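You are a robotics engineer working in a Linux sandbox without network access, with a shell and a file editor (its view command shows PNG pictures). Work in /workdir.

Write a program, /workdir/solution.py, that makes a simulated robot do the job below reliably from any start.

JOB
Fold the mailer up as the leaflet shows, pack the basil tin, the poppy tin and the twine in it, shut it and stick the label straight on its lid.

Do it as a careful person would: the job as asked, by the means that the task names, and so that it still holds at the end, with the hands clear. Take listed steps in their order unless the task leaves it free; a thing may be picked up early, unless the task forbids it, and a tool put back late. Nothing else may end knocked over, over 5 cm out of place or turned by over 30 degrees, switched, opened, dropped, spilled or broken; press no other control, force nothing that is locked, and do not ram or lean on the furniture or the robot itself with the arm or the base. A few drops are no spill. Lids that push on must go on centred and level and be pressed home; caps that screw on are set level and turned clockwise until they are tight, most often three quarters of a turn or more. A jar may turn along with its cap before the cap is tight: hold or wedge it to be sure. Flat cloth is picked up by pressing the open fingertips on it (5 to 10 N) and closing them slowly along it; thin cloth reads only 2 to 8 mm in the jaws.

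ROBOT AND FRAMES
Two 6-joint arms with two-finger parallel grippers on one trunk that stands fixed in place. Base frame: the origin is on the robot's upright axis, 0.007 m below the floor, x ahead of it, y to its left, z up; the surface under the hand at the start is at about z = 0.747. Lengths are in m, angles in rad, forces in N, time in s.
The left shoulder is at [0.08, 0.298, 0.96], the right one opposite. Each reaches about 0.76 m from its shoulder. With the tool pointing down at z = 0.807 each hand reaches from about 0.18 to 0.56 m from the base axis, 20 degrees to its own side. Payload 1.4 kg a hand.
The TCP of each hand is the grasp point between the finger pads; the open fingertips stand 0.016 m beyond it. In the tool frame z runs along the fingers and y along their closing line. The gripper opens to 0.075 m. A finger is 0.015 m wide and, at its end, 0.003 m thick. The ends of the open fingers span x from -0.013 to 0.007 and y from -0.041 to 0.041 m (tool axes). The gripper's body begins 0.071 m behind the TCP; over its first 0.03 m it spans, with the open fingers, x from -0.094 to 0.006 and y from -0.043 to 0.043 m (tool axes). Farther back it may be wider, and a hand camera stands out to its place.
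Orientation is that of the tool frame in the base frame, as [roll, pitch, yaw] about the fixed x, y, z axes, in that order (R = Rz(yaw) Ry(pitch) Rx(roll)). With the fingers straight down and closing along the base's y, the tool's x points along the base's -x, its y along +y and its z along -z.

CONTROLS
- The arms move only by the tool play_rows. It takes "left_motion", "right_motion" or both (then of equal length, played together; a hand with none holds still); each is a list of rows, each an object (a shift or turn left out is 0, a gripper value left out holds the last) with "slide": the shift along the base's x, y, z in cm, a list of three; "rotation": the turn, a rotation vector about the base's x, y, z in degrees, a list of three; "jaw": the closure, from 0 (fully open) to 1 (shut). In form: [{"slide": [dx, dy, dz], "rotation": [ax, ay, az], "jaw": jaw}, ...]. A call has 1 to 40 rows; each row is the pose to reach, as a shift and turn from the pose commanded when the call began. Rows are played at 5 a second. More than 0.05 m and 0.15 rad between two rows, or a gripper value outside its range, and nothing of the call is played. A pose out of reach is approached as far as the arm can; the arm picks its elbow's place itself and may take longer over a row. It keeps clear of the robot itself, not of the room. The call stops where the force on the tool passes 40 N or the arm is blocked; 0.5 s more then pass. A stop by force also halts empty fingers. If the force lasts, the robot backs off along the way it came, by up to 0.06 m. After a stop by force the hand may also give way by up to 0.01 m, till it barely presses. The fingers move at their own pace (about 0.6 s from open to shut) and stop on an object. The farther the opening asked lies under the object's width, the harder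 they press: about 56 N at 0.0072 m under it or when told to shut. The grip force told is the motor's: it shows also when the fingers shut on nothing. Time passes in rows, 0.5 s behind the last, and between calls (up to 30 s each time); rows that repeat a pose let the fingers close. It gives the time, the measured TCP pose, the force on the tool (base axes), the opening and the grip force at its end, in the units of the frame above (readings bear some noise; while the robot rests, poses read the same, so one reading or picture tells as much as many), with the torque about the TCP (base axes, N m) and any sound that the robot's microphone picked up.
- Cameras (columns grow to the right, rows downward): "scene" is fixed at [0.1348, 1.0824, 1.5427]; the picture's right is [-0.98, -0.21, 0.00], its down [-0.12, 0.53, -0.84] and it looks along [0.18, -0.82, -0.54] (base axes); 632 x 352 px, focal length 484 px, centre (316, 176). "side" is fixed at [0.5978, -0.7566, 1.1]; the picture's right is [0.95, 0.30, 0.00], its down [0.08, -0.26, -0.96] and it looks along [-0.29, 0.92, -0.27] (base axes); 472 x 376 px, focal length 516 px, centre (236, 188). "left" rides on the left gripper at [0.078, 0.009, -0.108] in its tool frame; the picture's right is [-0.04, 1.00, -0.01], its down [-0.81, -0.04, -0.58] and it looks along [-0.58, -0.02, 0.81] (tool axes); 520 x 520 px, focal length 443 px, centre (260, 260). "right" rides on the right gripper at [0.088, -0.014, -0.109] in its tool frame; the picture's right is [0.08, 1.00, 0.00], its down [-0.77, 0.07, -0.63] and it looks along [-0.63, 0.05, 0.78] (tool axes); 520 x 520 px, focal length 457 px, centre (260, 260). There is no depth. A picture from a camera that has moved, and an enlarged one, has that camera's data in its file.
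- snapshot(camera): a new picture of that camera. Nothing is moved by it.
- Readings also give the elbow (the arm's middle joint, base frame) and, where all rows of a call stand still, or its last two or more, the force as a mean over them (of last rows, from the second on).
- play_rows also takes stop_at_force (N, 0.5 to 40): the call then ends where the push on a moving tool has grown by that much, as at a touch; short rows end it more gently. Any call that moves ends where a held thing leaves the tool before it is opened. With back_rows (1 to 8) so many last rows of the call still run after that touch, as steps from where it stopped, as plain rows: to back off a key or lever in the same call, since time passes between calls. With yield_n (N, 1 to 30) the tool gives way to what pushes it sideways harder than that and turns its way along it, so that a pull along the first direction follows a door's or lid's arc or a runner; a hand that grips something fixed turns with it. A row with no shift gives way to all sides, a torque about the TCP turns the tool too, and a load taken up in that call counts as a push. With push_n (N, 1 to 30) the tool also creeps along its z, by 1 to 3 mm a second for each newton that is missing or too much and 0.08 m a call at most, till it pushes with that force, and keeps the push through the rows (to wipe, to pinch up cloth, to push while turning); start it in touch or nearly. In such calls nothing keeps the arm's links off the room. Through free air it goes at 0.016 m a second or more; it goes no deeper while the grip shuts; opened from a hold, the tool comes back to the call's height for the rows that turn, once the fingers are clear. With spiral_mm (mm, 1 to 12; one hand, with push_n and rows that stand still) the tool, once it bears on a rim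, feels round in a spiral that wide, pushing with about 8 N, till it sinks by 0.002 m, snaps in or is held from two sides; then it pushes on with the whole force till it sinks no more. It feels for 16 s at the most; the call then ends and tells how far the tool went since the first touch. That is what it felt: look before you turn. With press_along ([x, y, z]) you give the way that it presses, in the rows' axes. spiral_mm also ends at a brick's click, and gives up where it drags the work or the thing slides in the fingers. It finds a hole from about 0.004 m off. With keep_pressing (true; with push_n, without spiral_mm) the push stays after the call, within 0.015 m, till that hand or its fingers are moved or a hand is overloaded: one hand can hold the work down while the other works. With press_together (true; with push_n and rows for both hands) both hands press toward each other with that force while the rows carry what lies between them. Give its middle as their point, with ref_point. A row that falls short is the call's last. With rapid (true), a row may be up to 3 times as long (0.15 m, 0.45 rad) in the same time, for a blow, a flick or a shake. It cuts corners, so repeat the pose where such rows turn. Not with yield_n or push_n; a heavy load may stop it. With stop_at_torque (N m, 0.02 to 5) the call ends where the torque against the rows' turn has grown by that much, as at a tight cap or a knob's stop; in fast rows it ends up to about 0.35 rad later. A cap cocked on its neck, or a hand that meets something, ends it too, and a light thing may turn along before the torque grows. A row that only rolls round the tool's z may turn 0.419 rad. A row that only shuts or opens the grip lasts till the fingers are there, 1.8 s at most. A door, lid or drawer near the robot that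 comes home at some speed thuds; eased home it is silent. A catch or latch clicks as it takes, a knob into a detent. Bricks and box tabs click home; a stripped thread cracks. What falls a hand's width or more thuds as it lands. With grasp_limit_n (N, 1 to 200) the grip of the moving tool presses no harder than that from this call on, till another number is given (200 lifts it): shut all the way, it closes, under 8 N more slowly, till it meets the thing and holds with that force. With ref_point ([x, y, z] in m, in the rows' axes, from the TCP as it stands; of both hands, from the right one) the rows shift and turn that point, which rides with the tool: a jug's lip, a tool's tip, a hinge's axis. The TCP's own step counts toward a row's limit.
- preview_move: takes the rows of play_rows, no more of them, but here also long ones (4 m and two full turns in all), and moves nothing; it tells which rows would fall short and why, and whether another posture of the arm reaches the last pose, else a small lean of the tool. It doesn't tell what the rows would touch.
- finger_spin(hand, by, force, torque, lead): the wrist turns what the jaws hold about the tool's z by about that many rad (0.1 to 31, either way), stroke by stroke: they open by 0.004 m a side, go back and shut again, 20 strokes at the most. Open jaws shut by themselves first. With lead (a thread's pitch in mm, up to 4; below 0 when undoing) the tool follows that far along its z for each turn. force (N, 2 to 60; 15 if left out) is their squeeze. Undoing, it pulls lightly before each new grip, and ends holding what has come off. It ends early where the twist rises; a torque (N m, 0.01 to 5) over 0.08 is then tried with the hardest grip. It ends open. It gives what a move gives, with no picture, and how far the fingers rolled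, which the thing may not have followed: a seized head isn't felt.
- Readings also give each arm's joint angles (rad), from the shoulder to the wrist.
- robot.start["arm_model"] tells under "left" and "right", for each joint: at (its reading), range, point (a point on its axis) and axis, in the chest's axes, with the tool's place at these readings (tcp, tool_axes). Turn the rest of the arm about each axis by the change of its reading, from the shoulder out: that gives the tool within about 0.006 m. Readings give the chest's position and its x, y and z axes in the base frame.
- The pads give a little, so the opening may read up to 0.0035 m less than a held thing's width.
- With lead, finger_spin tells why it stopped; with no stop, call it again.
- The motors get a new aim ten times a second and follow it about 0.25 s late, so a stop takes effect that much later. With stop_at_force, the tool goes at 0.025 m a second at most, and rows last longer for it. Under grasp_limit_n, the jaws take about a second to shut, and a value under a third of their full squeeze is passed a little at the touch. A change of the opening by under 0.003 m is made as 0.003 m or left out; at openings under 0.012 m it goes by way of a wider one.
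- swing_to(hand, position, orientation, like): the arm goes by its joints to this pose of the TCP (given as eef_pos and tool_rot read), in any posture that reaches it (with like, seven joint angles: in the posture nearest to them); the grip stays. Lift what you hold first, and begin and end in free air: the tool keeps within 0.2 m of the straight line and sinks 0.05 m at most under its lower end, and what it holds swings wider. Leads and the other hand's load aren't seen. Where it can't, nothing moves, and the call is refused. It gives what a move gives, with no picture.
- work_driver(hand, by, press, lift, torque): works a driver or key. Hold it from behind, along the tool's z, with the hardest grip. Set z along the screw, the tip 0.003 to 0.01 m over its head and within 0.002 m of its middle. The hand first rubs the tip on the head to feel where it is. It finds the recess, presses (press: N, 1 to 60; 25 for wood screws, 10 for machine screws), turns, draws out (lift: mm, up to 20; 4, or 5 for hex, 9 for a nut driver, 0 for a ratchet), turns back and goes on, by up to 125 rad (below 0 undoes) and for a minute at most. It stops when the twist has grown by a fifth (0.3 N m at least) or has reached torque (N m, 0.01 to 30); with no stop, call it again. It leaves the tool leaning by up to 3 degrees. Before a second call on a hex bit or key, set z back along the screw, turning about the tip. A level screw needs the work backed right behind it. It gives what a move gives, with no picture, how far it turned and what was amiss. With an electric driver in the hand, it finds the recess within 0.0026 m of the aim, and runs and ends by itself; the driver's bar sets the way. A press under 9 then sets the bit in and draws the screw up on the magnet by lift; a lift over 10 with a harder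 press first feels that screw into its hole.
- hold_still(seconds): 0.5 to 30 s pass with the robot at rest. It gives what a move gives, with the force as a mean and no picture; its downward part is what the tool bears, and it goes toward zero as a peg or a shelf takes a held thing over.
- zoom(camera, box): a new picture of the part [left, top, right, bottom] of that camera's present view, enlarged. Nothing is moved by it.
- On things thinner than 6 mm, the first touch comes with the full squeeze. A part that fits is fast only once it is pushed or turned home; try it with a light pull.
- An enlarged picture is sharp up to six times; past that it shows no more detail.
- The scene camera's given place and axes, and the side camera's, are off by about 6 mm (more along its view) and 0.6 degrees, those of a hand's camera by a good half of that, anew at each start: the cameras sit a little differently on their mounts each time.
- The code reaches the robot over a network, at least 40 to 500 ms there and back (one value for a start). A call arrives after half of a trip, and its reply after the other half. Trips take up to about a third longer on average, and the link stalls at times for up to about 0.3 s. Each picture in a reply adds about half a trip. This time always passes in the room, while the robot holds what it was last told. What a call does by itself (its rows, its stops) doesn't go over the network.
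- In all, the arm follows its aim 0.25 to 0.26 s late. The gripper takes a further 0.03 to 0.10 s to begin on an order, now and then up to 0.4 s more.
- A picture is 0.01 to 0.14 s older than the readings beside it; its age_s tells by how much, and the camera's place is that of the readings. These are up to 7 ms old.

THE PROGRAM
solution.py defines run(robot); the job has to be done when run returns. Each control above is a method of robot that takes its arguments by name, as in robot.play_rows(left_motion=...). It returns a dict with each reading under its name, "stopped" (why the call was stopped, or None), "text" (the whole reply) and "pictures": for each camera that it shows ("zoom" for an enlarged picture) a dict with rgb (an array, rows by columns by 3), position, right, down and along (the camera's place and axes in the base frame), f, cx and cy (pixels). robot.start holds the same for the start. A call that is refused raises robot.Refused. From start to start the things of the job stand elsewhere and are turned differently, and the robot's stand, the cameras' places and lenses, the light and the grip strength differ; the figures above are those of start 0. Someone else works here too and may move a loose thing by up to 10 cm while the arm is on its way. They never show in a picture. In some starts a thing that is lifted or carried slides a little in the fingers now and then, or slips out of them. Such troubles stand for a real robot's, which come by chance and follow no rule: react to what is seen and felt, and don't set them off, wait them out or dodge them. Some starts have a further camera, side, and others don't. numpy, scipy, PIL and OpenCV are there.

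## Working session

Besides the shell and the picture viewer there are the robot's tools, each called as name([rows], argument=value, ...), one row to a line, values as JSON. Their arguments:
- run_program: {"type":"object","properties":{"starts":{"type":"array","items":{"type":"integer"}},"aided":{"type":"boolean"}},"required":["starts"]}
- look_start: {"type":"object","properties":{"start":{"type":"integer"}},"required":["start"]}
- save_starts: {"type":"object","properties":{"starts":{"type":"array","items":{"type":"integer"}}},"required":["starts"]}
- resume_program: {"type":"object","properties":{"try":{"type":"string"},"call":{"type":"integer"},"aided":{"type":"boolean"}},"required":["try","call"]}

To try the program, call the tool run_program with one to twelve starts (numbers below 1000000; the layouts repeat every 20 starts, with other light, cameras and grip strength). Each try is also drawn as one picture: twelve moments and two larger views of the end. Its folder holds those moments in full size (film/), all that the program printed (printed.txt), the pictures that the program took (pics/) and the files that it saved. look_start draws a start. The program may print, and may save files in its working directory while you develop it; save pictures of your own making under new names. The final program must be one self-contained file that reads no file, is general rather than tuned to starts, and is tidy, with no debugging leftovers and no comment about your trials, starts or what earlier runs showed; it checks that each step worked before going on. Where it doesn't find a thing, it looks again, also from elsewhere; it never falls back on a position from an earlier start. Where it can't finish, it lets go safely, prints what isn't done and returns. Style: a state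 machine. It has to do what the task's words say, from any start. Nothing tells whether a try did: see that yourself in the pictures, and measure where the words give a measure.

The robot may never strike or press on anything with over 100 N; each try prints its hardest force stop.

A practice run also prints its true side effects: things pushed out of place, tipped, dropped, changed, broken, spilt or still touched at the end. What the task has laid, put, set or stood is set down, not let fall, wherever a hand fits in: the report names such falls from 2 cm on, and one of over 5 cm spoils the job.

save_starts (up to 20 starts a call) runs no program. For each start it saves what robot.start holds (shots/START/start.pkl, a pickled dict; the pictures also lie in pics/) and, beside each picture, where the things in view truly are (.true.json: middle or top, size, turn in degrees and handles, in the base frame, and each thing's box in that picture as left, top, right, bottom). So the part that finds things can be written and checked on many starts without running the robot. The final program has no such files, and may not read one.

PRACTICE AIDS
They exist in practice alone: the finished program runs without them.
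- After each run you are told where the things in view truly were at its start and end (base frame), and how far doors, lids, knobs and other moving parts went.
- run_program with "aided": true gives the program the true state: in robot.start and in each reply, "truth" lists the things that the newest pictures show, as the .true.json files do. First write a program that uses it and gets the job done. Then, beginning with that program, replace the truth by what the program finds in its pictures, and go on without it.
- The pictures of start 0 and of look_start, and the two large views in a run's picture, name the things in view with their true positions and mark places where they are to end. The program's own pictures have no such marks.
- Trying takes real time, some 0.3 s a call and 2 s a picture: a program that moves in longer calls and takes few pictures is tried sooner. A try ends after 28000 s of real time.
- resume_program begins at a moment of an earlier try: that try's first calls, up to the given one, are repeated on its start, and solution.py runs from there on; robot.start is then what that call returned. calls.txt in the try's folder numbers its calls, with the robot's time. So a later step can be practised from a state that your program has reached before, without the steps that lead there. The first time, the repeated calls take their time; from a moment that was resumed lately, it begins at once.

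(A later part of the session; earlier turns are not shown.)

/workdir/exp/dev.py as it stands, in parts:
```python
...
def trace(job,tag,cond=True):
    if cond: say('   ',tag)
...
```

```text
truly, at the start (base frame, m): mailer middle [0.388, 0.162, 0.747], turned -86.0 degrees; basil tin middle [0.44, 0.577, 0.754], turned -178.0 degrees; mailer inside top [0.392, 0.162, 0.748], turned -86.0 degrees; poppy tin middle [0.52, 0.435, 0.754], turned 171.0 degrees; twine middle [0.451, 0.35, 0.755], turned -159.0 degrees; label middle [0.636, -0.093, 0.82], turned -84.0 degrees; mailer right front ear middle [0.316, 0.033, 0.747], turned to -0.0 degrees (shut 90.0, open 0.0); mailer right outer wall middle [0.397, 0.031, 0.747], turned to -0.0 degrees (shut 90.0, open 0.0); mailer right wall top middle [0.399, 0.0, 0.747], turned to 0.0 degrees (shut 90.0, open 0.0); mailer right inner wall middle [0.401, -0.03, 0.747], turned to 0.0 degrees (shut 90.0, open 0.0); mailer front wall middle [0.307, 0.157, 0.747], turned to -0.0 degrees (shut 90.0, open 0.0); mailer left inner wall middle [0.376, 0.354, 0.747], turned to 0.0 degrees (shut 90.0, open 0.0); mailer left wall top middle [0.378, 0.323, 0.747], turned to 0.0 degrees (shut 90.0, open 0.0); mailer left front ear middle [0.3, 0.28, 0.747], turned to -0.0 degrees (shut 90.0, open 0.0); mailer left outer wall middle [0.38, 0.293, 0.747], turned to -0.0 degrees (shut 90.0, open 0.0); mailer right back ear middle [0.476, 0.044, 0.747], turned to 0.0 degrees (shut 90.0, open 0.0)
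truly, at the end (base frame, m): mailer middle [0.375, -0.01, 0.747], turned -88.0 degrees; basil tin middle [0.389, -0.054, 0.757], turned -175.0 degrees; mailer inside top [0.379, -0.01, 0.748], turned -88.0 degrees; poppy tin middle [0.384, 0.042, 0.757], turned -158.0 degrees; twine middle [0.36, -0.008, 0.758], turned -115.0 degrees; label middle [0.375, -0.032, 0.801], turned -88.0 degrees; mailer left wall top middle [0.372, 0.09, 0.802], turned to 80.6 degrees (shut 90.0, open 0.0); mailer left front ear middle [0.342, 0.089, 0.773], turned to 89.5 degrees (shut 90.0, open 0.0); mailer left outer wall middle [0.372, 0.093, 0.774], turned to 89.6 degrees (shut 90.0, open 0.0); mailer left lid wing middle [0.373, 0.077, 0.78], turned to 103.2 degrees (shut 90.0, open 0.0); mailer left inner wall middle [0.372, 0.086, 0.776], turned to 98.6 degrees (shut 90.0, open 0.0); mailer left back ear middle [0.402, 0.091, 0.772], turned to 89.5 degrees (shut 90.0, open 0.0); mailer front wall middle [0.321, -0.012, 0.774], turned to 89.4 degrees (shut 90.0, open 0.0); mailer lid middle [0.376, -0.01, 0.799], turned to 91.5 degrees (shut 90.0, open 0.0); mailer tuck flap middle [0.324, -0.012, 0.773], turned to 88.0 degrees (shut 90.0, open 0.0); mailer back wall middle [0.429, -0.009, 0.774], turned to 91.0 degrees (shut 90.0, open 0.0)
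truly, parts that move: mailer right front ear turns from 90 (shut) to 0 (open) degrees: -0 at the start, -65.6 to 147.4 on the way, 89.5 at the end; mailer right outer wall turns from 90 (shut) to 0 (open) degrees: -0 at the start, -0 to 90.5 on the way, 89.6 at the end; mailer right wall top turns from 90 (shut) to 0 (open) degrees: 0 at the start, -0.3 to 99.2 on the way, 81.6 at the end; mailer right inner wall turns from 90 (shut) to 0 (open) degrees: 0 at the start, 0 to 109.4 on the way, 97.6 at the end; mailer front wall turns from 90 (shut) to 0 (open) degrees: -0 at the start, -0 to 158 on the way, 89.4 at the end; mailer left inner wall turns from 90 (shut) to 0 (open) degrees: 0 at the start, 0 to 110.8 on the way, 98.6 at the end; mailer left wall top turns from 90 (shut) to 0 (open) degrees: 0 at the start, -0.1 to 81 on the way, 80.6 at the end; mailer left front ear turns from 90 (shut) to 0 (open) degrees: -0 at the start, -65.6 to 148.9 on the way, 89.5 at the end
The label lies 6 mm and 0 degrees from its place.
label at [ -1.  -21.7  54.4] 0.2
FIND CLEAR SQUARE LIFT2 FRONT BACK RIGHT_EARS LEFT_EARS LEFT_SIDE4 RIGHT_SIDE BASIL POPPY TWINE WING FLAP SHUT HOME LABEL RUB

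start 128: the program ran to its end; ended at 1662 s after 768 calls; force stops 0; side effects: none; picture: runs/081_start128/film.png
truly, at the start (base frame, m): mailer middle [0.33, 0.018, 0.738], turned -101.0 degrees; basil tin middle [0.263, 0.258, 0.745], turned 45.0 degrees; mailer inside top [0.334, 0.017, 0.74], turned -101.0 degrees; poppy tin middle [0.381, 0.295, 0.745], turned -13.0 degrees; twine middle [0.615, 0.238, 0.747], turned 51.0 degrees; label middle [0.423, -0.281, 0.812], turned -112.0 degrees; mailer right outer wall middle [0.305, -0.111, 0.738], turned to -0.0 degrees (shut 90.0, open 0.0); mailer left inner wall middle [0.366, 0.206, 0.738], turned to 0.0 degrees (shut 90.0, open 0.0); mailer right wall top middle [0.299, -0.141, 0.738], turned to 0.0 degrees (shut 90.0, open 0.0); mailer right back ear middle [0.385, -0.119, 0.738], turned to 0.0 degrees (shut 90.0, open 0.0); mailer left wall top middle [0.36, 0.177, 0.738], turned to 0.0 degrees (shut 90.0, open 0.0); mailer right front ear middle [0.227, -0.088, 0.738], turned to -0.0 degrees (shut 90.0, open 0.0); mailer right inner wall middle [0.293, -0.171, 0.738], turned to 0.0 degrees (shut 90.0, open 0.0); mailer left front ear middle [0.274, 0.154, 0.738], turned to -0.0 degrees (shut 90.0, open 0.0); mailer left outer wall middle [0.355, 0.146, 0.738], turned to -0.0 degrees (shut 90.0, open 0.0); mailer back wall middle [0.41, 0.002, 0.738], turned to -0.0 degrees (shut 90.0, open 0.0)
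truly, at the end (base frame, m): mailer middle [0.375, 0.012, 0.738], turned -89.0 degrees; basil tin middle [0.389, -0.035, 0.748], turned -47.0 degrees; mailer inside top [0.379, 0.012, 0.74], turned -89.0 degrees; poppy tin middle [0.383, 0.061, 0.748], turned -7.0 degrees; twine middle [0.357, 0.011, 0.75], turned 51.0 degrees; label middle [0.376, -0.007, 0.793], turned -90.0 degrees; label feeder middle [0.461, -0.296, 0.774], turned -112.0 degrees; mailer right wall top middle [0.377, -0.088, 0.794], turned to 82.6 degrees (shut 90.0, open 0.0); mailer right outer wall middle [0.377, -0.091, 0.766], turned to 89.5 degrees (shut 90.0, open 0.0); mailer right inner wall middle [0.377, -0.084, 0.767], turned to 96.5 degrees (shut 90.0, open 0.0); mailer right lid wing middle [0.378, -0.08, 0.771], turned to 88.9 degrees (shut 90.0, open 0.0); mailer right back ear middle [0.407, -0.087, 0.764], turned to 89.5 degrees (shut 90.0, open 0.0)
truly, parts that move: mailer right outer wall turns from 90 (shut) to 0 (open) degrees: -0 at the start, -0 to 90.5 on the way, 89.5 at the end; mailer left inner wall turns from 90 (shut) to 0 (open) degrees: 0 at the start, 0 to 106.6 on the way, 98.7 at the end; mailer right wall top turns from 90 (shut) to 0 (open) degrees: 0 at the start, -0.3 to 98.9 on the way, 82.6 at the end; mailer right back ear turns from 90 (shut) to 0 (open) degrees: 0 at the start, -3.5 to 151.5 on the way, 89.5 at the end; mailer left wall top turns from 90 (shut) to 0 (open) degrees: 0 at the start, -0.1 to 89.8 on the way, 80.4 at the end; mailer right front ear turns from 90 (shut) to 0 (open) degrees: -0 at the start, -73 to 147.9 on the way, 89.5 at the end; mailer right inner wall turns from 90 (shut) to 0 (open) degrees: 0 at the start, 0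 to 109.6 on the way, 96.5 at the end; mailer left front ear turns from 90 (shut) to 0 (open) degrees: -0 at the start, -73 to 151.2 on the way, 89.5 at the end
Trouble in making room beside the blank: the poppy tin has moved
The label lies 3 mm and 1 degrees from its place.
label at [  0.7 -19.3  54.7] -1.2
FIND CLEAR4 SQUARE LIFT2 FRONT BACK RIGHT_EARS LEFT_EARS LEFT_SIDE RIGHT_SIDE BASIL POPPY TWINE WING FLAP SHUT HOME LABEL RUB

start 130: the program ran to its end; ended at 1520 s after 764 calls; force stops 0; side effects: none; picture: runs/081_start130/film.png
truly, at the start (base frame, m): mailer middle [0.388, 0.016, 0.733], turned -75.0 degrees; basil tin middle [0.21, 0.276, 0.741], turned -141.0 degrees; mailer inside top [0.392, 0.017, 0.735], turned -75.0 degrees; poppy tin middle [0.58, 0.314, 0.741], turned -111.0 degrees; twine middle [0.401, 0.288, 0.742], turned 75.0 degrees; label middle [0.481, -0.292, 0.807], turned -66.0 degrees; mailer left wall top middle [0.345, 0.172, 0.733], turned to 0.0 degrees (shut 90.0, open 0.0); mailer left inner wall middle [0.337, 0.201, 0.733], turned to 0.0 degrees (shut 90.0, open 0.0); mailer left front ear middle [0.278, 0.114, 0.733], turned to -0.0 degrees (shut 90.0, open 0.0); mailer left outer wall middle [0.353, 0.142, 0.733], turned to -0.0 degrees (shut 90.0, open 0.0); mailer left back ear middle [0.433, 0.156, 0.733], turned to 0.0 degrees (shut 90.0, open 0.0); mailer front wall middle [0.31, -0.006, 0.733], turned to -0.0 degrees (shut 90.0, open 0.0); label feeder middle [0.519, -0.275, 0.769], turned -66.0 degrees; mailer back wall middle [0.467, 0.037, 0.733], turned to -0.0 degrees (shut 90.0, open 0.0); mailer left lid wing middle [0.515, 0.166, 0.733], turned to 0.0 degrees (shut 90.0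, open 0.0); mailer right inner wall middle [0.439, -0.17, 0.733], turned to 0.0 degrees (shut 90.0, open 0.0)
truly, at the end (base frame, m): mailer middle [0.368, 0.002, 0.733], turned -88.0 degrees; basil tin middle [0.388, -0.053, 0.744], turned -82.0 degrees; mailer inside top [0.372, 0.002, 0.735], turned -88.0 degrees; poppy tin middle [0.379, 0.051, 0.744], turned -78.0 degrees; twine middle [0.351, 0.001, 0.745], turned 76.0 degrees; label middle [0.37, -0.017, 0.788], turned -88.0 degrees; mailer left wall top middle [0.365, 0.102, 0.789], turned to 80.5 degrees (shut 90.0, open 0.0); mailer left front ear middle [0.334, 0.1, 0.76], turned to 89.5 degrees (shut 90.0, open 0.0); mailer left outer wall middle [0.365, 0.105, 0.761], turned to 89.6 degrees (shut 90.0, open 0.0); mailer left lid wing middle [0.366, 0.089, 0.766], turned to 103.2 degrees (shut 90.0, open 0.0); mailer left inner wall middle [0.365, 0.098, 0.762], turned to 98.6 degrees (shut 90.0, open 0.0); mailer left back ear middle [0.395, 0.103, 0.759], turned to 89.5 degrees (shut 90.0, open 0.0); mailer lid middle [0.369, 0.002, 0.786], turned to 91.5 degrees (shut 90.0, open 0.0); mailer front wall middle [0.314, 0.0, 0.76], turned to 89.4 degrees (shut 90.0, open 0.0); mailer tuck flap middle [0.317, 0.0, 0.759], turned to 88.0 degrees (shut 90.0, open 0.0); mailer back wall middle [0.422, 0.003, 0.761], turned to 91.0 degrees (shut 90.0, open 0.0)
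truly, parts that move: mailer left wall top turns from 90 (shut) to 0 (open) degrees: 0 at the start, -0.1 to 89.9 on the way, 80.5 at the end; mailer left inner wall turns from 90 (shut) to 0 (open) degrees: 0 at the start, 0 to 108.9 on the way, 98.6 at the end; mailer left front ear turns from 90 (shut) to 0 (open) degrees: -0 at the start, -76.2 to 151.7 on the way, 89.5 at the end; mailer left outer wall turns from 90 (shut) to 0 (open) degrees: -0 at the start, -0.1 to 92.4 on the way, 89.6 at the end; mailer left back ear turns from 90 (shut) to 0 (open) degrees: 0 at the start, -2.9 to 155.3 on the way, 89.5 at the end; mailer front wall turns from 90 (shut) to 0 (open) degrees: -0 at the start, -0 to 160.5 on the way, 89.4 at the end; mailer back wall turns from 90 (shut) to 0 (open) degrees: -0 at the start, -0 to 91.4 on the way, 91 at the end; mailer left lid wing turns from 90 (shut) to 0 (open) degrees: 0 at the start, 0 to 172 on the way, 103.2 at the end
The label lies 2 mm and 0 degrees from its place.
label at [  1.  -18.7  54.8] 0.1
FIND CLEAR3 SQUARE LIFT2 FRONT BACK RIGHT_EARS LEFT_EARS LEFT_SIDE RIGHT_SIDE BASIL POPPY TWINE WING FLAP SHUT HOME LABEL RUB

start 132: the program ran to its end; ended at 1903 s after 847 calls; force stops 0; side effects: none; picture: runs/081_start132/film.png
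truly, at the start (base frame, m): mailer middle [0.28, -0.038, 0.741], turned -94.0 degrees; basil tin middle [0.48, 0.193, 0.748], turned -18.0 degrees; mailer inside top [0.284, -0.038, 0.742], turned -94.0 degrees; poppy tin middle [0.599, 0.181, 0.748], turned -43.0 degrees; twine middle [0.672, 0.34, 0.749], turned -25.0 degrees; label middle [0.513, -0.249, 0.814], turned -114.0 degrees; mailer front wall middle [0.199, -0.032, 0.741], turned to -0.0 degrees (shut 90.0, open 0.0); mailer right outer wall middle [0.27, -0.169, 0.741], turned to -0.0 degrees (shut 90.0, open 0.0); mailer right front ear middle [0.191, -0.156, 0.741], turned to -0.0 degrees (shut 90.0, open 0.0); mailer right wall top middle [0.268, -0.199, 0.741], turned to 0.0 degrees (shut 90.0, open 0.0); mailer back wall middle [0.361, -0.044, 0.741], turned to -0.0 degrees (shut 90.0, open 0.0); mailer right back ear middle [0.351, -0.167, 0.741], turned to 0.0 degrees (shut 90.0, open 0.0); mailer right inner wall middle [0.266, -0.23, 0.741], turned to 0.0 degrees (shut 90.0, open 0.0); mailer left front ear middle [0.209, 0.091, 0.741], turned to -0.0 degrees (shut 90.0, open 0.0); mailer left outer wall middle [0.289, 0.093, 0.741], turned to -0.0 degrees (shut 90.0, open 0.0); mailer lid middle [0.441, -0.05, 0.741], turned to -0.0 degrees (shut 90.0, open 0.0)
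truly, at the end (base frame, m): mailer middle [0.385, -0.023, 0.741], turned -89.0 degrees; basil tin middle [0.4, -0.068, 0.751], turned -33.0 degrees; poppy tin middle [0.398, 0.026, 0.751], turned -46.0 degrees; twine middle [0.37, -0.019, 0.752], turned -26.0 degrees; label middle [0.386, -0.042, 0.795], turned -90.0 degrees; mailer left wall top middle [0.383, 0.078, 0.796], turned to 91.6 degrees (shut 90.0, open 0.0); mailer left front ear middle [0.353, 0.077, 0.767], turned to 89.5 degrees (shut 90.0, open 0.0); mailer left outer wall middle [0.383, 0.081, 0.768], turned to 89.5 degrees (shut 90.0, open 0.0); mailer left inner wall middle [0.383, 0.074, 0.769], turned to 87.7 degrees (shut 90.0, open 0.0); mailer left lid wing middle [0.384, 0.065, 0.774], turned to 103.2 degrees (shut 90.0, open 0.0); mailer left back ear middle [0.413, 0.078, 0.766], turned to 89.5 degrees (shut 90.0, open 0.0)
truly, parts that move: mailer front wall turns from 90 (shut) to 0 (open) degrees: -0 at the start, -0 to 160.7 on the way, 89.4 at the end; mailer right outer wall turns from 90 (shut) to 0 (open) degrees: -0 at the start, -0.1 to 90.5 on the way, 89.5 at the end; mailer right front ear turns from 90 (shut) to 0 (open) degrees: -0 at the start, -77.2 to 145 on the way, 89.5 at the end; mailer right wall top turns from 90 (shut) to 0 (open) degrees: 0 at the start, -0.3 to 99.4 on the way, 92.5 at the end; mailer back wall turns from 90 (shut) to 0 (open) degrees: -0 at the start, -0 to 106.4 on the way, 91 at the end; mailer right back ear turns from 90 (shut) to 0 (open) degrees: 0 at the start, -2.9 to 155.3 on the way, 89.5 at the end; mailer right inner wall turns from 90 (shut) to 0 (open) degrees: 0 at the start, 0 to 110.4 on the way, 86.8 at the end; mailer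 left front ear turns from 90 (shut) to 0 (open) degrees: -0 at the start, -77.2 to 150.5 on the way, 89.5 at the end
The label lies 2 mm and 1 degrees from its place.
label at [  0.7 -19.4  54.2] -1.0
FIND CLEAR2 SQUARE LIFT2 FRONT BACK RIGHT_EARS LEFT_EARS LEFT_SIDE RIGHT_SIDE BASIL POPPY TWINE2 WING2 FLAP SHUT HOME LABEL RUB

start 133: the program ran to its end; ended at 1732 s after 741 calls; force stops 0; side effects: none; picture: runs/081_start133/film.png
truly, at the start (base frame, m): mailer middle [0.29, -0.156, 0.741], turned -113.0 degrees; basil tin middle [0.364, 0.215, 0.748], turned 39.0 degrees; mailer inside top [0.293, -0.157, 0.742], turned -113.0 degrees; poppy tin middle [0.584, 0.275, 0.748], turned 104.0 degrees; twine middle [0.55, 0.153, 0.75], turned 116.0 degrees; label middle [0.545, -0.482, 0.814], turned -95.0 degrees; mailer back wall middle [0.365, -0.188, 0.741], turned to -0.0 degrees (shut 90.0, open 0.0); mailer front wall middle [0.215, -0.123, 0.741], turned to -0.0 degrees (shut 90.0, open 0.0); mailer left outer wall middle [0.342, -0.036, 0.741], turned to -0.0 degrees (shut 90.0, open 0.0); mailer left back ear middle [0.412, -0.074, 0.741], turned to 0.0 degrees (shut 90.0, open 0.0); mailer left front ear middle [0.265, -0.011, 0.741], turned to -0.0 degrees (shut 90.0, open 0.0); mailer left wall top middle [0.354, -0.007, 0.741], turned to 0.0 degrees (shut 90.0, open 0.0); mailer right outer wall middle [0.238, -0.276, 0.741], turned to -0.0 degrees (shut 90.0, open 0.0); mailer lid middle [0.438, -0.22, 0.741], turned to -0.0 degrees (shut 90.0, open 0.0); mailer right back ear middle [0.314, -0.301, 0.741], turned to 0.0 degrees (shut 90.0, open 0.0); mailer left inner wall middle [0.366, 0.021, 0.741], turned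 to 0.0 degrees (shut 90.0, open 0.0)
truly, at the end (base frame, m): mailer middle [0.386, -0.026, 0.741], turned -88.0 degrees; basil tin middle [0.4, -0.075, 0.751], turned 29.0 degrees; mailer inside top [0.39, -0.026, 0.742], turned -88.0 degrees; poppy tin middle [0.392, 0.023, 0.751], turned 107.0 degrees; twine middle [0.367, -0.028, 0.753], turned 118.0 degrees; label middle [0.388, -0.046, 0.795], turned -89.0 degrees; mailer right wall top middle [0.39, -0.126, 0.796], turned to 82.0 degrees (shut 90.0, open 0.0); mailer right front ear middle [0.359, -0.127, 0.767], turned to 89.5 degrees (shut 90.0, open 0.0); mailer right lid wing middle [0.39, -0.118, 0.773], turned to 89.7 degrees (shut 90.0, open 0.0); mailer right inner wall middle [0.39, -0.122, 0.77], turned to 97.2 degrees (shut 90.0, open 0.0); mailer right outer wall middle [0.39, -0.129, 0.768], turned to 89.5 degrees (shut 90.0, open 0.0); mailer front wall middle [0.331, -0.028, 0.768], turned to 89.4 degrees (shut 90.0, open 0.0); mailer tuck flap middle [0.334, -0.028, 0.767], turned to 88.0 degrees (shut 90.0, open 0.0); mailer lid middle [0.386, -0.026, 0.793], turned to 91.5 degrees (shut 90.0, open 0.0); mailer right back ear middle [0.42, -0.124, 0.766], turned to 89.5 degrees (shut 90.0, open 0.0); mailer back wall middle [0.439, -0.023, 0.768], turned to 91.0 degrees (shut 90.0, open 0.0)
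truly, parts that move: mailer back wall turns from 90 (shut) to 0 (open) degrees: -0 at the start, -0 to 91.4 on the way, 91 at the end; mailer front wall turns from 90 (shut) to 0 (open) degrees: -0 at the start, -0 to 160.9 on the way, 89.4 at the end; mailer left outer wall turns from 90 (shut) to 0 (open) degrees: -0 at the start, -0.1 to 91.2 on the way, 89.5 at the end; mailer left back ear turns from 90 (shut) to 0 (open) degrees: 0 at the start, -3.4 to 156.5 on the way, 89.5 at the end; mailer left front ear turns from 90 (shut) to 0 (open) degrees: -0 at the start, -78 to 149.6 on the way, 89.5 at the end; mailer left wall top turns from 90 (shut) to 0 (open) degrees: 0 at the start, -0.1 to 98.4 on the way, 86.4 at the end; mailer right outer wall turns from 90 (shut) to 0 (open) degrees: -0 at the start, -0 to 90.5 on the way, 89.5 at the end; mailer lid turns from 90 (shut) to 0 (open) degrees: -0 at the start, -3.1 to 91.5 on the way, 91.5 at the end
The label lies 1 mm and 2 degrees from its place.
label at [  1.6 -20.4  54.4] -1.5
FIND CLEAR2 SQUARE LIFT2 FRONT BACK RIGHT_EARS LEFT_EARS LEFT_SIDE RIGHT_SIDE BASIL POPPY TWINE WING FLAP SHUT HOME LABEL RUB

start 134: the program ran to its end; ended at 1738 s after 829 calls; force stops 0; side effects: none; picture: runs/081_start134/film.png
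truly, at the start (base frame, m): mailer middle [0.384, 0.048, 0.733], turned -81.0 degrees; basil tin middle [0.427, 0.345, 0.74], turned -116.0 degrees; mailer inside top [0.388, 0.049, 0.734], turned -81.0 degrees; poppy tin middle [0.471, 0.236, 0.74], turned 139.0 degrees; twine middle [0.628, 0.292, 0.741], turned 84.0 degrees; label middle [0.534, -0.232, 0.806], turned -71.0 degrees; mailer left inner wall middle [0.354, 0.238, 0.733], turned to 0.0 degrees (shut 90.0, open 0.0); mailer left wall top middle [0.358, 0.208, 0.733], turned to 0.0 degrees (shut 90.0, open 0.0); mailer left outer wall middle [0.363, 0.177, 0.733], turned to -0.0 degrees (shut 90.0, open 0.0); mailer left front ear middle [0.285, 0.158, 0.733], turned to -0.0 degrees (shut 90.0, open 0.0); mailer left back ear middle [0.444, 0.183, 0.733], turned to 0.0 degrees (shut 90.0, open 0.0); mailer left lid wing middle [0.526, 0.184, 0.733], turned to 0.0 degrees (shut 90.0, open 0.0); mailer front wall middle [0.303, 0.035, 0.733], turned to 0.0 degrees (shut 90.0, open 0.0); mailer back wall middle [0.464, 0.061, 0.733], turned to -0.0 degrees (shut 90.0, open 0.0); mailer lid middle [0.543, 0.073, 0.733], turned to -0.0 degrees (shut 90.0, open 0.0); mailer right inner wall middle [0.413, -0.142, 0.733], turned to 0.0 degrees (shut 90.0, open 0.0)
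truly, at the end (base frame, m): mailer middle [0.376, 0.009, 0.733], turned -87.0 degrees; basil tin middle [0.389, -0.038, 0.743], turned -127.0 degrees; mailer inside top [0.38, 0.009, 0.734], turned -87.0 degrees; poppy tin middle [0.388, 0.054, 0.743], turned 67.0 degrees; twine middle [0.363, 0.009, 0.744], turned 87.0 degrees; label middle [0.386, -0.01, 0.788], turned -87.0 degrees; mailer left wall top middle [0.37, 0.109, 0.788], turned to 81.1 degrees (shut 90.0, open 0.0); mailer left front ear middle [0.339, 0.107, 0.759], turned to 89.5 degrees (shut 90.0, open 0.0); mailer left outer wall middle [0.37, 0.112, 0.761], turned to 89.6 degrees (shut 90.0, open 0.0); mailer left lid wing middle [0.371, 0.096, 0.766], turned to 103.2 degrees (shut 90.0, open 0.0); mailer left inner wall middle [0.37, 0.105, 0.762], turned to 98.1 degrees (shut 90.0, open 0.0); mailer left back ear middle [0.4, 0.111, 0.759], turned to 89.5 degrees (shut 90.0, open 0.0); mailer lid middle [0.377, 0.009, 0.786], turned to 91.5 degrees (shut 90.0, open 0.0); mailer front wall middle [0.322, 0.006, 0.76], turned to 89.4 degrees (shut 90.0, open 0.0); mailer tuck flap middle [0.325, 0.006, 0.759], turned to 88.0 degrees (shut 90.0, open 0.0); mailer back wall middle [0.429, 0.012, 0.761], turned to 91.0 degrees (shut 90.0, open 0.0)
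truly, parts that move: mailer left inner wall turns from 90 (shut) to 0 (open) degrees: 0 at the start, 0 to 106.9 on the way, 98.1 at the end; mailer left wall top turns from 90 (shut) to 0 (open) degrees: 0 at the start, -0.1 to 94.1 on the way, 81.1 at the end; mailer left outer wall turns from 90 (shut) to 0 (open) degrees: -0 at the start, -0.1 to 92.1 on the way, 89.6 at the end; mailer left front ear turns from 90 (shut) to 0 (open) degrees: -0 at the start, -76.1 to 146.2 on the way, 89.5 at the end; mailer left back ear turns from 90 (shut) to 0 (open) degrees: 0 at the start, -2.9 to 154.1 on the way, 89.5 at the end; mailer left lid wing turns from 90 (shut) to 0 (open) degrees: 0 at the start, 0 to 172 on the way, 103.2 at the end; mailer front wall turns from 90 (shut) to 0 (open) degrees: 0 at the start, 0 to 160.4 on the way, 89.4 at the end; mailer back wall turns from 90 (shut) to 0 (open) degrees: -0 at the start, -0 to 91.4 on the way, 91 at the end
The label lies 2 mm and 1 degrees from its place.
label at [  8.8 -19.5  55. ] -0.5
FIND CLEAR3 SQUARE LIFT2 FRONT BACK RIGHT_EARS LEFT_EARS LEFT_SIDE2 RIGHT_SIDE BASIL POPPY TWINE WING FLAP SHUT HOME LABEL RUB

start 135: the program ran to its end; ended at 1843 s after 853 calls; force stops 0; side effects: none; picture: runs/081_start135/film.png
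truly, at the start (base frame, m): mailer middle [0.3, 0.015, 0.736], turned -69.0 degrees; basil tin middle [0.363, 0.41, 0.743], turned 96.0 degrees; mailer inside top [0.303, 0.016, 0.738], turned -69.0 degrees; poppy tin middle [0.622, 0.294, 0.743], turned -142.0 degrees; twine middle [0.519, 0.22, 0.745], turned -155.0 degrees; label middle [0.516, -0.175, 0.81], turned -102.0 degrees; mailer front wall middle [0.224, -0.014, 0.736], turned to -0.0 degrees (shut 90.0, open 0.0); mailer right front ear middle [0.268, -0.129, 0.736], turned to -0.0 degrees (shut 90.0, open 0.0); mailer right outer wall middle [0.346, -0.108, 0.736], turned to -0.0 degrees (shut 90.0, open 0.0); mailer right wall top middle [0.357, -0.137, 0.736], turned to 0.0 degrees (shut 90.0, open 0.0); mailer back wall middle [0.376, 0.043, 0.736], turned to -0.0 degrees (shut 90.0, open 0.0); mailer right back ear middle [0.418, -0.073, 0.736], turned to 0.0 degrees (shut 90.0, open 0.0); mailer right inner wall middle [0.368, -0.165, 0.736], turned to 0.0 degrees (shut 90.0, open 0.0); mailer left front ear middle [0.181, 0.102, 0.736], turned to -0.0 degrees (shut 90.0, open 0.0); mailer left outer wall middle [0.253, 0.137, 0.736], turned to -0.0 degrees (shut 90.0, open 0.0); mailer left back ear middle [0.331, 0.158, 0.736], turned to 0.0 degrees (shut 90.0, open 0.0)
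truly, at the end (base frame, m): mailer middle [0.39, 0.028, 0.736], turned -89.0 degrees; basil tin middle [0.407, -0.021, 0.746], turned 99.0 degrees; mailer inside top [0.394, 0.029, 0.738], turned -89.0 degrees; poppy tin middle [0.401, 0.073, 0.746], turned -140.0 degrees; twine middle [0.376, 0.028, 0.748], turned 175.0 degrees; label middle [0.39, 0.008, 0.791], turned -88.0 degrees; mailer left wall top middle [0.387, 0.129, 0.792], turned to 80.6 degrees (shut 90.0, open 0.0); mailer left front ear middle [0.357, 0.128, 0.763], turned to 89.5 degrees (shut 90.0, open 0.0); mailer left outer wall middle [0.387, 0.132, 0.764], turned to 89.6 degrees (shut 90.0, open 0.0); mailer left inner wall middle [0.387, 0.125, 0.765], turned to 98.5 degrees (shut 90.0, open 0.0); mailer left lid wing middle [0.388, 0.116, 0.769], turned to 103.2 degrees (shut 90.0, open 0.0); mailer left back ear middle [0.417, 0.129, 0.762], turned to 89.5 degrees (shut 90.0, open 0.0)
truly, parts that move: mailer front wall turns from 90 (shut) to 0 (open) degrees: -0 at the start, -0 to 160.2 on the way, 89.4 at the end; mailer right front ear turns from 90 (shut) to 0 (open) degrees: -0 at the start, -75.3 to 142.1 on the way, 89.5 at the end; mailer right outer wall turns from 90 (shut) to 0 (open) degrees: -0 at the start, -0.1 to 90.4 on the way, 89.5 at the end; mailer right wall top turns from 90 (shut) to 0 (open) degrees: 0 at the start, -0.3 to 98.7 on the way, 87.4 at the end; mailer back wall turns from 90 (shut) to 0 (open) degrees: -0 at the start, -0 to 91.4 on the way, 91 at the end; mailer right back ear turns from 90 (shut) to 0 (open) degrees: 0 at the start, -3.9 to 153.1 on the way, 89.5 at the end; mailer right inner wall turns from 90 (shut) to 0 (open) degrees: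 0 at the start, -0.1 to 101.4 on the way, 91.8 at the end; mailer left front ear turns from 90 (shut) to 0 (open) degrees: -0 at the start, -75.3 to 145.6 on the way, 89.5 at the end
Trouble in making room beside the blank: the fingers missed the poppy tin
The label lies 3 mm and 0 degrees from its place.
label at [ -0.3 -20.5  54.7] 0.5
FIND CLEAR4 SQUARE LIFT3 FRONT BACK RIGHT_EARS LEFT_EARS LEFT_SIDE2 RIGHT_SIDE BASIL POPPY TWINE WING FLAP SHUT HOME LABEL RUB

start 136: the program ran to its end; ended at 1850 s after 792 calls; force stops 0; side effects: none; picture: runs/081_start136/film.png
truly, at the start (base frame, m): mailer middle [0.346, 0.18, 0.742], turned -94.0 degrees; basil tin middle [0.514, 0.418, 0.749], turned -172.0 degrees; mailer inside top [0.35, 0.18, 0.743], turned -94.0 degrees; poppy tin middle [0.342, 0.429, 0.749], turned -162.0 degrees; twine middle [0.35, 0.486, 0.751], turned -178.0 degrees; label middle [0.477, -0.143, 0.816], turned -106.0 degrees; mailer right front ear middle [0.257, 0.063, 0.742], turned to -0.0 degrees (shut 90.0, open 0.0); mailer right wall top middle [0.334, 0.019, 0.742], turned to 0.0 degrees (shut 90.0, open 0.0); mailer right inner wall middle [0.332, -0.011, 0.742], turned to 0.0 degrees (shut 90.0, open 0.0); mailer left front ear middle [0.275, 0.309, 0.742], turned to -0.0 degrees (shut 90.0, open 0.0); mailer left inner wall middle [0.36, 0.372, 0.742], turned to 0.0 degrees (shut 90.0, open 0.0); mailer right outer wall middle [0.336, 0.05, 0.742], turned to -0.0 degrees (shut 90.0, open 0.0); mailer left wall top middle [0.358, 0.342, 0.742], turned to 0.0 degrees (shut 90.0, open 0.0); mailer left outer wall middle [0.355, 0.311, 0.742], turned to -0.0 degrees (shut 90.0, open 0.0); mailer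 right back ear middle [0.417, 0.051, 0.742], turned to 0.0 degrees (shut 90.0, open 0.0); mailer left back ear middle [0.435, 0.298, 0.742], turned to 0.0 degrees (shut 90.0, open 0.0)
truly, at the end (base frame, m): mailer middle [0.377, 0.079, 0.742], turned -84.0 degrees; basil tin middle [0.394, 0.035, 0.752], turned 160.0 degrees; mailer inside top [0.381, 0.08, 0.743], turned -84.0 degrees; poppy tin middle [0.388, 0.126, 0.752], turned 128.0 degrees; twine middle [0.364, 0.078, 0.754], turned -176.0 degrees; label middle [0.379, 0.057, 0.797], turned -84.0 degrees; mailer left wall top middle [0.368, 0.179, 0.797], turned to 92.9 degrees (shut 90.0, open 0.0); mailer left front ear middle [0.337, 0.176, 0.768], turned to 89.5 degrees (shut 90.0, open 0.0); mailer left outer wall middle [0.367, 0.182, 0.77], turned to 89.5 degrees (shut 90.0, open 0.0); mailer left inner wall middle [0.368, 0.175, 0.77], turned to 86.3 degrees (shut 90.0, open 0.0); mailer left lid wing middle [0.369, 0.166, 0.775], turned to 103.3 degrees (shut 90.0, open 0.0); mailer left back ear middle [0.397, 0.182, 0.768], turned to 89.5 degrees (shut 90.0, open 0.0); mailer lid middle [0.378, 0.079, 0.795], turned to 91.5 degrees (shut 90.0, open 0.0); mailer front wall middle [0.323, 0.074, 0.769], turned to 89.4 degrees (shut 90.0, open 0.0); mailer tuck flap middle [0.326, 0.074, 0.768], turned to 88.0 degrees (shut 90.0, open 0.0); mailer back wall middle [0.431, 0.085, 0.77], turned to 91.0 degrees (shut 90.0, open 0.0)
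truly, parts that move: mailer right front ear turns from 90 (shut) to 0 (open) degrees: -0 at the start, -73.4 to 145 on the way, 89.5 at the end; mailer right wall top turns from 90 (shut) to 0 (open) degrees: 0 at the start, -0.3 to 99.3 on the way, 80.8 at the end; mailer right inner wall turns from 90 (shut) to 0 (open) degrees: 0 at the start, 0 to 106.4 on the way, 98.3 at the end; mailer left front ear turns from 90 (shut) to 0 (open) degrees: -0 at the start, -73.4 to 150.4 on the way, 89.5 at the end; mailer left inner wall turns from 90 (shut) to 0 (open) degrees: 0 at the start, 0 to 104.1 on the way, 86.3 at the end; mailer right outer wall turns from 90 (shut) to 0 (open) degrees: -0 at the start, -0.1 to 90.5 on the way, 89.6 at the end; mailer left wall top turns from 90 (shut) to 0 (open) degrees: 0 at the start, -0.1 to 97.7 on the way, 92.9 at the end; mailer left outer wall turns from 90 (shut) to 0 (open) degrees: -0 at the start, -0.1 to 92.1 on the way, 89.5 at the end
Trouble in making room beside the blank: the basil tin has moved
The label lies 5 mm and 0 degrees from its place.
label at [ -0.6 -22.2  54.9] 0.3
FIND CLEAR2 SQUARE LIFT3 FRONT BACK RIGHT_EARS LEFT_EARS LEFT_SIDE RIGHT_SIDE2 BASIL POPPY TWINE WING FLAP SHUT HOME LABEL RUB

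start 137: the program ran to its end; ended at 1792 s after 865 calls; force stops 0; side effects: none; picture: runs/081_start137/film.png
truly, at the start (base frame, m): mailer middle [0.401, -0.01, 0.748], turned -109.0 degrees; basil tin middle [0.497, 0.281, 0.756], turned -75.0 degrees; mailer inside top [0.405, -0.011, 0.749], turned -109.0 degrees; twine middle [0.657, 0.223, 0.757], turned 59.0 degrees; label middle [0.535, -0.274, 0.821], turned -63.0 degrees; mailer right front ear middle [0.284, -0.1, 0.748], turned to -0.0 degrees (shut 90.0, open 0.0); mailer right outer wall middle [0.358, -0.133, 0.748], turned to -0.0 degrees (shut 90.0, open 0.0); mailer front wall middle [0.324, 0.017, 0.748], turned to -0.0 degrees (shut 90.0, open 0.0); mailer right wall top middle [0.347, -0.162, 0.748], turned to 0.0 degrees (shut 90.0, open 0.0); mailer right inner wall middle [0.337, -0.191, 0.748], turned to 0.0 degrees (shut 90.0, open 0.0); mailer right back ear middle [0.436, -0.153, 0.748], turned to 0.0 degrees (shut 90.0, open 0.0); mailer back wall middle [0.478, -0.037, 0.748], turned to -0.0 degrees (shut 90.0, open 0.0); mailer left front ear middle [0.366, 0.133, 0.748], turned to -0.0 degrees (shut 90.0, open 0.0); mailer left outer wall middle [0.444, 0.114, 0.748], turned to -0.0 degrees (shut 90.0, open 0.0); mailer right lid wing middle [0.517, -0.169, 0.748], turned to 0.0 degrees (shut 90.0, open 0.0); mailer lid middle [0.553, -0.063, 0.748], turned to -0.0 degrees (shut 90.0, open 0.0)
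truly, at the end (base frame, m): mailer middle [0.369, -0.029, 0.748], turned -82.0 degrees; basil tin middle [0.391, -0.081, 0.759], turned -24.0 degrees; mailer inside top [0.373, -0.028, 0.749], turned -82.0 degrees; twine middle [0.357, -0.033, 0.76], turned 64.0 degrees; label middle [0.372, -0.05, 0.802], turned -82.0 degrees; mailer right wall top middle [0.383, -0.128, 0.803], turned to 82.8 degrees (shut 90.0, open 0.0); mailer right front ear middle [0.352, -0.132, 0.774], turned to 89.5 degrees (shut 90.0, open 0.0); mailer right lid wing middle [0.382, -0.12, 0.78], turned to 89.9 degrees (shut 90.0, open 0.0); mailer front wall middle [0.315, -0.036, 0.775], turned to 89.4 degrees (shut 90.0, open 0.0); mailer right inner wall middle [0.382, -0.124, 0.777], turned to 96.4 degrees (shut 90.0, open 0.0); mailer right outer wall middle [0.383, -0.131, 0.775], turned to 89.5 degrees (shut 90.0, open 0.0); mailer tuck flap middle [0.318, -0.036, 0.774], turned to 88.0 degrees (shut 90.0, open 0.0); mailer lid middle [0.369, -0.028, 0.8], turned to 91.5 degrees (shut 90.0, open 0.0); mailer right back ear middle [0.412, -0.123, 0.773], turned to 89.5 degrees (shut 90.0, open 0.0); mailer back wall middle [0.422, -0.021, 0.775], turned to 91.0 degrees (shut 90.0, open 0.0); mailer left wall top middle [0.354, 0.071, 0.803], turned to 80.5 degrees (shut 90.0, open 0.0)
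truly, parts that move: mailer right front ear turns from 90 (shut) to 0 (open) degrees: -0 at the start, -76.9 to 150.2 on the way, 89.5 at the end; mailer right outer wall turns from 90 (shut) to 0 (open) degrees: -0 at the start, -0 to 90.5 on the way, 89.5 at the end; mailer front wall turns from 90 (shut) to 0 (open) degrees: -0 at the start, -0 to 160.7 on the way, 89.4 at the end; mailer right wall top turns from 90 (shut) to 0 (open) degrees: 0 at the start, -0.3 to 99.3 on the way, 82.8 at the end; mailer right inner wall turns from 90 (shut) to 0 (open) degrees: 0 at the start, 0 to 106 on the way, 96.4 at the end; mailer right back ear turns from 90 (shut) to 0 (open) degrees: 0 at the start, -2.9 to 152.3 on the way, 89.5 at the end; mailer back wall turns from 90 (shut) to 0 (open) degrees: -0 at the start, -0 to 91.4 on the way, 91 at the end; mailer left front ear turns from 90 (shut) to 0 (open) degrees: -0 at the start, -76.9 to 143.2 on the way, 89.5 at the end
Trouble in shutting the lid: the lid does not go down
Trouble in shutting the lid: the lid does not go down
The label lies 2 mm and 0 degrees from its place.
label at [  0.2 -21.8  54.4] 0.1
FIND CLEAR2 SQUARE LIFT2 FRONT BACK RIGHT_EARS LEFT_EARS LEFT_SIDE RIGHT_SIDE BASIL POPPY TWINE WING FLAP2 SHUT3 HOME LABEL RUB
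```

```bash
cd /workdir; cat > show <<'E'
#!/bin/bash
# show RUN FROM TO
sed -n "/^$2/,/^$3/p" /workdir/runs/$1/trace.txt | grep -v "held thing\|lid gap 2" | sed 's/ q \[.*//; s/| err [-0-9.]* [-0-9.]* [-0-9.]*/|/; s/ [LR][TI]=[0-9]*\/[0-9]*//g; s/  */ /g' | cut -c1-${4:-150}
E
chmod +x show; ./show 081_start121 WING END; echo; ./show 081_start137 WING LABEL; echo; grep -h "lid rise" runs/081*/trace.txt | tr '\n' ' '; echo; grep -h "drawn\|again" runs/081*/trace.txt | cut -c5-18 | tr '\n' ';'
```

```text
WING #0 call 592 t 1271
 fit [602] 0.94 moved 2 1 0.1 |
 right wing 45:2.8/1 90:2.9/-1 135:2.8/-0
 pinched 9.4
 fit [616] 0.89 moved 3 4 -0.7 RW=89 |
FLAP #0 call 616 t 1326
 fit [624] 0.94 moved -1 -1 0.1 | 
 left wing 45:2.8/-3 90:2.1/0 135:2.1/1
 pinched 11.3
 wing gap 6.2
 flap 18:4.9/3 32:5.2/9 48:6.3/6 65:7.2/-8 85:5.7/-5 105:4.6/-1
 fit [648] 0.89 moved 1 -7 0.4 Fl=55 LW=108 |
SHUT #0 call 648 t 1396
!! Trouble in shutting the lid: the lid does not go down
 fit [667] 0.91 moved 1 -7 5.7 | LW=110/103
SHUT #1 call 667 t 1446
!! Trouble in shutting the lid: the lid does not go down
 fit [686] 0.85 moved -6 -1 3.2 | LW=111/103
SHUT #2 call 686 t 1498
 unsettled [693] [7. 4. 5.] [2. 2. 5.]
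!! Trouble in shutting the lid: the lid does not go down
 right travel spare -1 ends -0 147
 fit [705] 0.86 moved -4 -3 2.4 | LW=112/103 Fl=55/44
SHUT #3 call 705 t 1547
 right travel spare 2 ends 75 -6
 left travel spare 2 ends 71 0
 dragged [array([-5., -8., 6.]), array([ 6., 1., -4.])]
 fit [715] 0.91 moved 14 -11 8.7 | LW=110/103 Fl=55/41
 right travel spare -0 ends 76 -6
 left travel spare 1 ends 83 0
 dragged [array([ 8., -12., 11.]), array([ 9., 3., -1.])]
 fit [725] 0.83 moved 5 -8 4.2 | LW=111/103 Fl=56/41
 right travel spare 1 ends 76 -1
 left travel spare 1 ends 81 -0
 dragged [array([ -1., -10., 3.]), array([10., -2., -3.])]
 fit [735] 0.89 moved 3 -3 1.9 | Fl=56/41
!! Trouble in shutting the lid: the lid does not go down
 fit [752] 0.85 moved 1 -9 5.0 | LW=110/103
!! Not done: shutting the lid; pressing the lid home; sticking the label on; pressing the label down
 end [759] d [-2 2 0] -0.1 LW=103 LT=93 LFE=90 LO=90 LI=86 LBE=90 F=89 B=89

WING #0 call 627 t 1264
 fit [635] 0.92 moved -1 2 0.4 | 
 right wing 45:2.8/1 90:2.9/1 135:3.1/-1
 pinched 9.1
 fit [649] 0.91 moved 1 0 0.7 RW=90 | 
FLAP #0 call 649 t 1307
 fit [657] 0.93 moved -2 -1 0.2 | 
 left wing 45:2.8/-3 90:2.1/-0 135:2.1/1
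 pinched 11.0
 wing gap 6.1
 flap 18:4.9/0 32:4.9/7 48:5.7/12 65:7.4/12 85:8.9/5 105:8.9/6
 fit [681] 0.90 moved -31 -31 -17.0 Fl=8 LW=101 | Fl=8/1
 fit [686] 0.89 moved -1 1 0.4 | 
FLAP #1 call 686 t 1381
 fit [696] 0.94 moved 6 -3 -0.3 | 
 left wing 135:1.0/0
 pinched 9.8
 wing gap 5.9
 flap 18:4.0/6 32:5.6/10 48:6.8/-1 65:6.6/-11 85:4.6/-3 105:3.9/-1
 fit [719] 0.90 moved 4 -9 1.5 Fl=54 | 
SHUT #0 call 719 t 1460
!! Trouble in shutting the lid: the lid does not go down
 fit [738] 0.87 moved -2 -3 3.7 | 
SHUT #1 call 738 t 1512
!! Trouble in shutting the lid: the lid does not go down
 fit [756] 0.80 moved -3 -2 1.9 | LW=109/103
SHUT #2 call 756 t 1562
 unsettled [762] [-7. -3. -1.] [-2. -3. 3.]
 lid 78 [-1. 1. 3.] [774] d [-1 -3 0] 0.8 Fl=97 L=82 B=91 F=90 LBE=90 LI=99 LW=103 LO=90 LT=80 LFE=90
 fit [783] 0.86 moved -4 -9 0.7 L=102 Fl=76 | LW=109/103
HOME #0 call 783 t 1614
 lid rise -2.4 at 57.6
 fit [799] 0.91 moved -2 1 0.2 | LW=109/103
LABEL #0 call 799 t 1648

    lid rise -2.6 at 57.5     lid rise 0.2 at 57.8     lid rise -2.8 at 57.8     lid rise -2.3 at 56.1     lid rise -3.0 at 57.7     lid rise -3.2 at 58.3     lid rise -2.2 at 56.6     lid rise -2.4 at 57.5     lid rise -3.5 at 58.7     lid rise -2.8 at 58.1     lid rise -2.4 at 57.6 
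drawn 8.7 25 [;again 9.0;drawn 9.0 25 [;again 9.4;drawn 9.4 8 [6;again 9.7;drawn 9.6 9 [ ;again 9.4;drawn 9.5 10 [;again 9.4;drawn 9.6 7 [4;drawn 8.8 31 [;drawn 9.2 8 [4;drawn 8.8 33 [;drawn 9.2 8 [4;drawn 8.8 35 [;again 9.9;drawn 9.9 11 [;drawn 8.8 21 [;drawn 9.5 8 [2;drawn 9.0 20 [;drawn 9.3 11 [;drawn 8.7 49 [;again 8.7;drawn 8.7 46 [;drawn 8.7 36 [;drawn 10.1 7 [;again 10.3;drawn 10.0 10 ;drawn 9.0 15 [;again 9.7;drawn 9.7 9 [ ;drawn 8.6 43 [;drawn 8.8 28 [;drawn 8.6 43 [;drawn 8.4 51 [;drawn 9.2 8 [ ;drawn 8.6 49 [;drawn 8.7 48 [;again 16.9;drawn 14.2 34 ;drawn 9.2 10 [;drawn 8.8 28 [;drawn 9.0 23 [;
```

```bash
cd /workdir; sed -n "/^BASIL/,/^LABEL/p" /workdir/runs/081_start123/trace.txt | grep -v "lid gap 2\|goods \[[0-9]*\]$" | sed 's/ q \[.*//; s/| err [-0-9.]* [-0-9.]* [-0-9.]*/|/; s/ [LR][TI]=[0-9]*\/[0-9]*//g; s/  */ /g' | cut -c1-130
```

```text
BASIL #0 call 463 t 1011
 goods [467] b[558 371]err[1 5]
 goods [470] b[558 370]err[1 4]
 basil tin tilt 43 heading -15 gap 42.9 of 43.6 short [-0. 0. 1.]
 [479] ['heard: thud', 'stopped in row 26 (left hand): the held thing left the tool']
!! Trouble in packing the basil tin: a move was stopped: stopped in row 26 (left hand): the held thing left the tool; the commande
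 fit [489] 0.84 moved 0 0 0.1 | 
BASIL #1 call 489 t 1083
 goods [493] p[484 310]err[3 4] t[378 338]err[2 4]
 goods [496] p[489 310]err[7 4] t[382 338]err[5 4]
 goods [499] p[483 310]err[2 4]
 goods [502] p[485 309]err[4 4] t[379 337]err[3 4]
 goods [505] p[482 304]err[ 0 -2]
 goods [511] p[488 312]err[6 7] t[382 339]err[5 6]
!! Trouble in packing the basil tin: not to be seen: basil tin
 fit [525] 0.83 moved -0 -0 0.1 | 
BASIL #2 call 525 t 1174
 goods [529] p[484 309]err[3 3] t[378 337]err[2 3]
 goods [532] p[489 311]err[7 5] t[382 339]err[6 5]
 goods [535] p[484 309]err[2 3]
 goods [538] p[485 310]err[3 5] t[379 337]err[3 4]
 goods [541] p[482 304]err[ 1 -2]
 goods [547] p[488 312]err[6 7] t[382 339]err[5 6]
!! Trouble in packing the basil tin: not to be seen: basil tin
 fit [561] 0.82 moved 0 -0 -0.1 | 
BASIL #3 call 561 t 1265
 goods [565] p[484 310]err[3 4] t[378 338]err[2 4]
 goods [568] p[489 310]err[7 4] t[381 338]err[5 4]
 goods [571] p[484 310]err[2 4]
 goods [574] p[485 310]err[3 4] t[379 338]err[3 5]
 goods [577] p[482 303]err[ 1 -2]
 goods [583] p[487 312]err[5 6] t[382 339]err[5 5]
!! Trouble in packing the basil tin: not to be seen: basil tin
 fit [597] 0.83 moved -1 0 0.0 | 
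BASIL #4 call 597 t 1356
 goods [601] p[484 309]err[2 3] t[379 337]err[3 3]
 goods [604] p[489 310]err[8 4] t[382 338]err[6 4]
 goods [607] p[484 310]err[2 4]
 goods [610] p[485 310]err[4 4] t[379 338]err[3 5]
 goods [613] p[482 304]err[ 0 -2]
 goods [616] b[364 -69]err[ 2 -3]
 goods [619] b[359 -64]err[-4 2]
 goods [622] b[360 -63]err[-3 3]
!! Trouble in packing the basil tin: the basil tin can't be moved aside
 fit [630] 0.84 moved 0 0 0.1 | 
POPPY #0 call 630 t 1444
 goods [634] p[483 311]err[1 5]
 goods [637] p[480 311]err[-2 5]
 poppy tin tilt 43 heading 15 gap 42.9 of 43.6 short [-2. 1. 0.]
 poppy tin down, short [ 1. -0. 1.]
 goods [656] b[359 -63]err[-4 3] p[394 31]err[-1 5]
 fit [661] 0.85 moved -0 0 -0.0 | 
TWINE #0 call 661 t 1515
 goods [665] t[376 338]err[0 4]
 goods [668] t[376 337]err[0 3]
 unsettled [673] [5. 1. 2.] [5. 1. 1.]
 twine tilt 31 heading 0 gap 39.4 of 40.0 short [1. 2. 1.]
 twine down, short [ 2. -4. 1.]
 goods [686] b[359 -64]err[-4 3] p[397 36]err[-1 4] t[375 -12]err[-2 4]
 fit [691] 0.83 moved 0 -0 0.0 | 
WING #0 call 691 t 1583
 unsettled [694] [ 3. -2. 4.] [-1. 1. 5.]
 fit [699] 0.90 moved 1 0 0.2 | 
 right wing 45:2.8/2 90:3.2/7 135:4.8/-11
 pinched 10.2
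 fit [713] 0.91 moved -5 11 -4.9 RW=112 | RW=112/26
FLAP #0 call 713 t 1629
 fit [723] 0.89 moved 4 -0 -0.6 | RW=114/26
 left wing 45:2.8/-3 90:2.0/1 135:2.4/-1
 pinched 11.5
 wing gap 6.0
 flap 18:4.9/4 32:5.4/10 48:6.7/1 65:6.8/-11 85:4.5/-4 105:3.9/-0
 fit [748] 0.82 moved 4 -8 -0.2 Fl=55 LW=105 | RW=117/26
SHUT #0 call 748 t 1715
 [761] ['stopped in row 5 (right hand): the held thing left the tool']
 lid 78 [-0. 0. 2.] [766] d [ 1 -2 0] 0.3 Fl=98 L=79 B=91 F=90 LBE=90 LI=99 LW=103 LO=90 LT=80 LFE=90
 fit [775] 0.80 moved -1 -0 0.2 L=83 Fl=90 | RW=117/-19
SHUT #1 call 775 t 1767
 lid 78 [-2. 2. 3.] [787] d [ 3 -5 0] 4.4 Fl=95 L=82
 fit [796] 0.82 moved 3 -4 4.2 | RW=117/-19
SHUT #2 call 796 t 1810
 lid 78 [-4. 4. 3.] [807] d [ 3 -6 0] 4.3 B=89
 fit [816] 0.82 moved 3 -4 4.2 L=99 Fl=79 | RW=117/-20
HOME #0 call 816 t 1856
 lid rise 0.2 at 57.8
 fit [832] 0.72 moved 3 1 -0.1 | RW=117/-26
LABEL #0 call 832 t 1892
```

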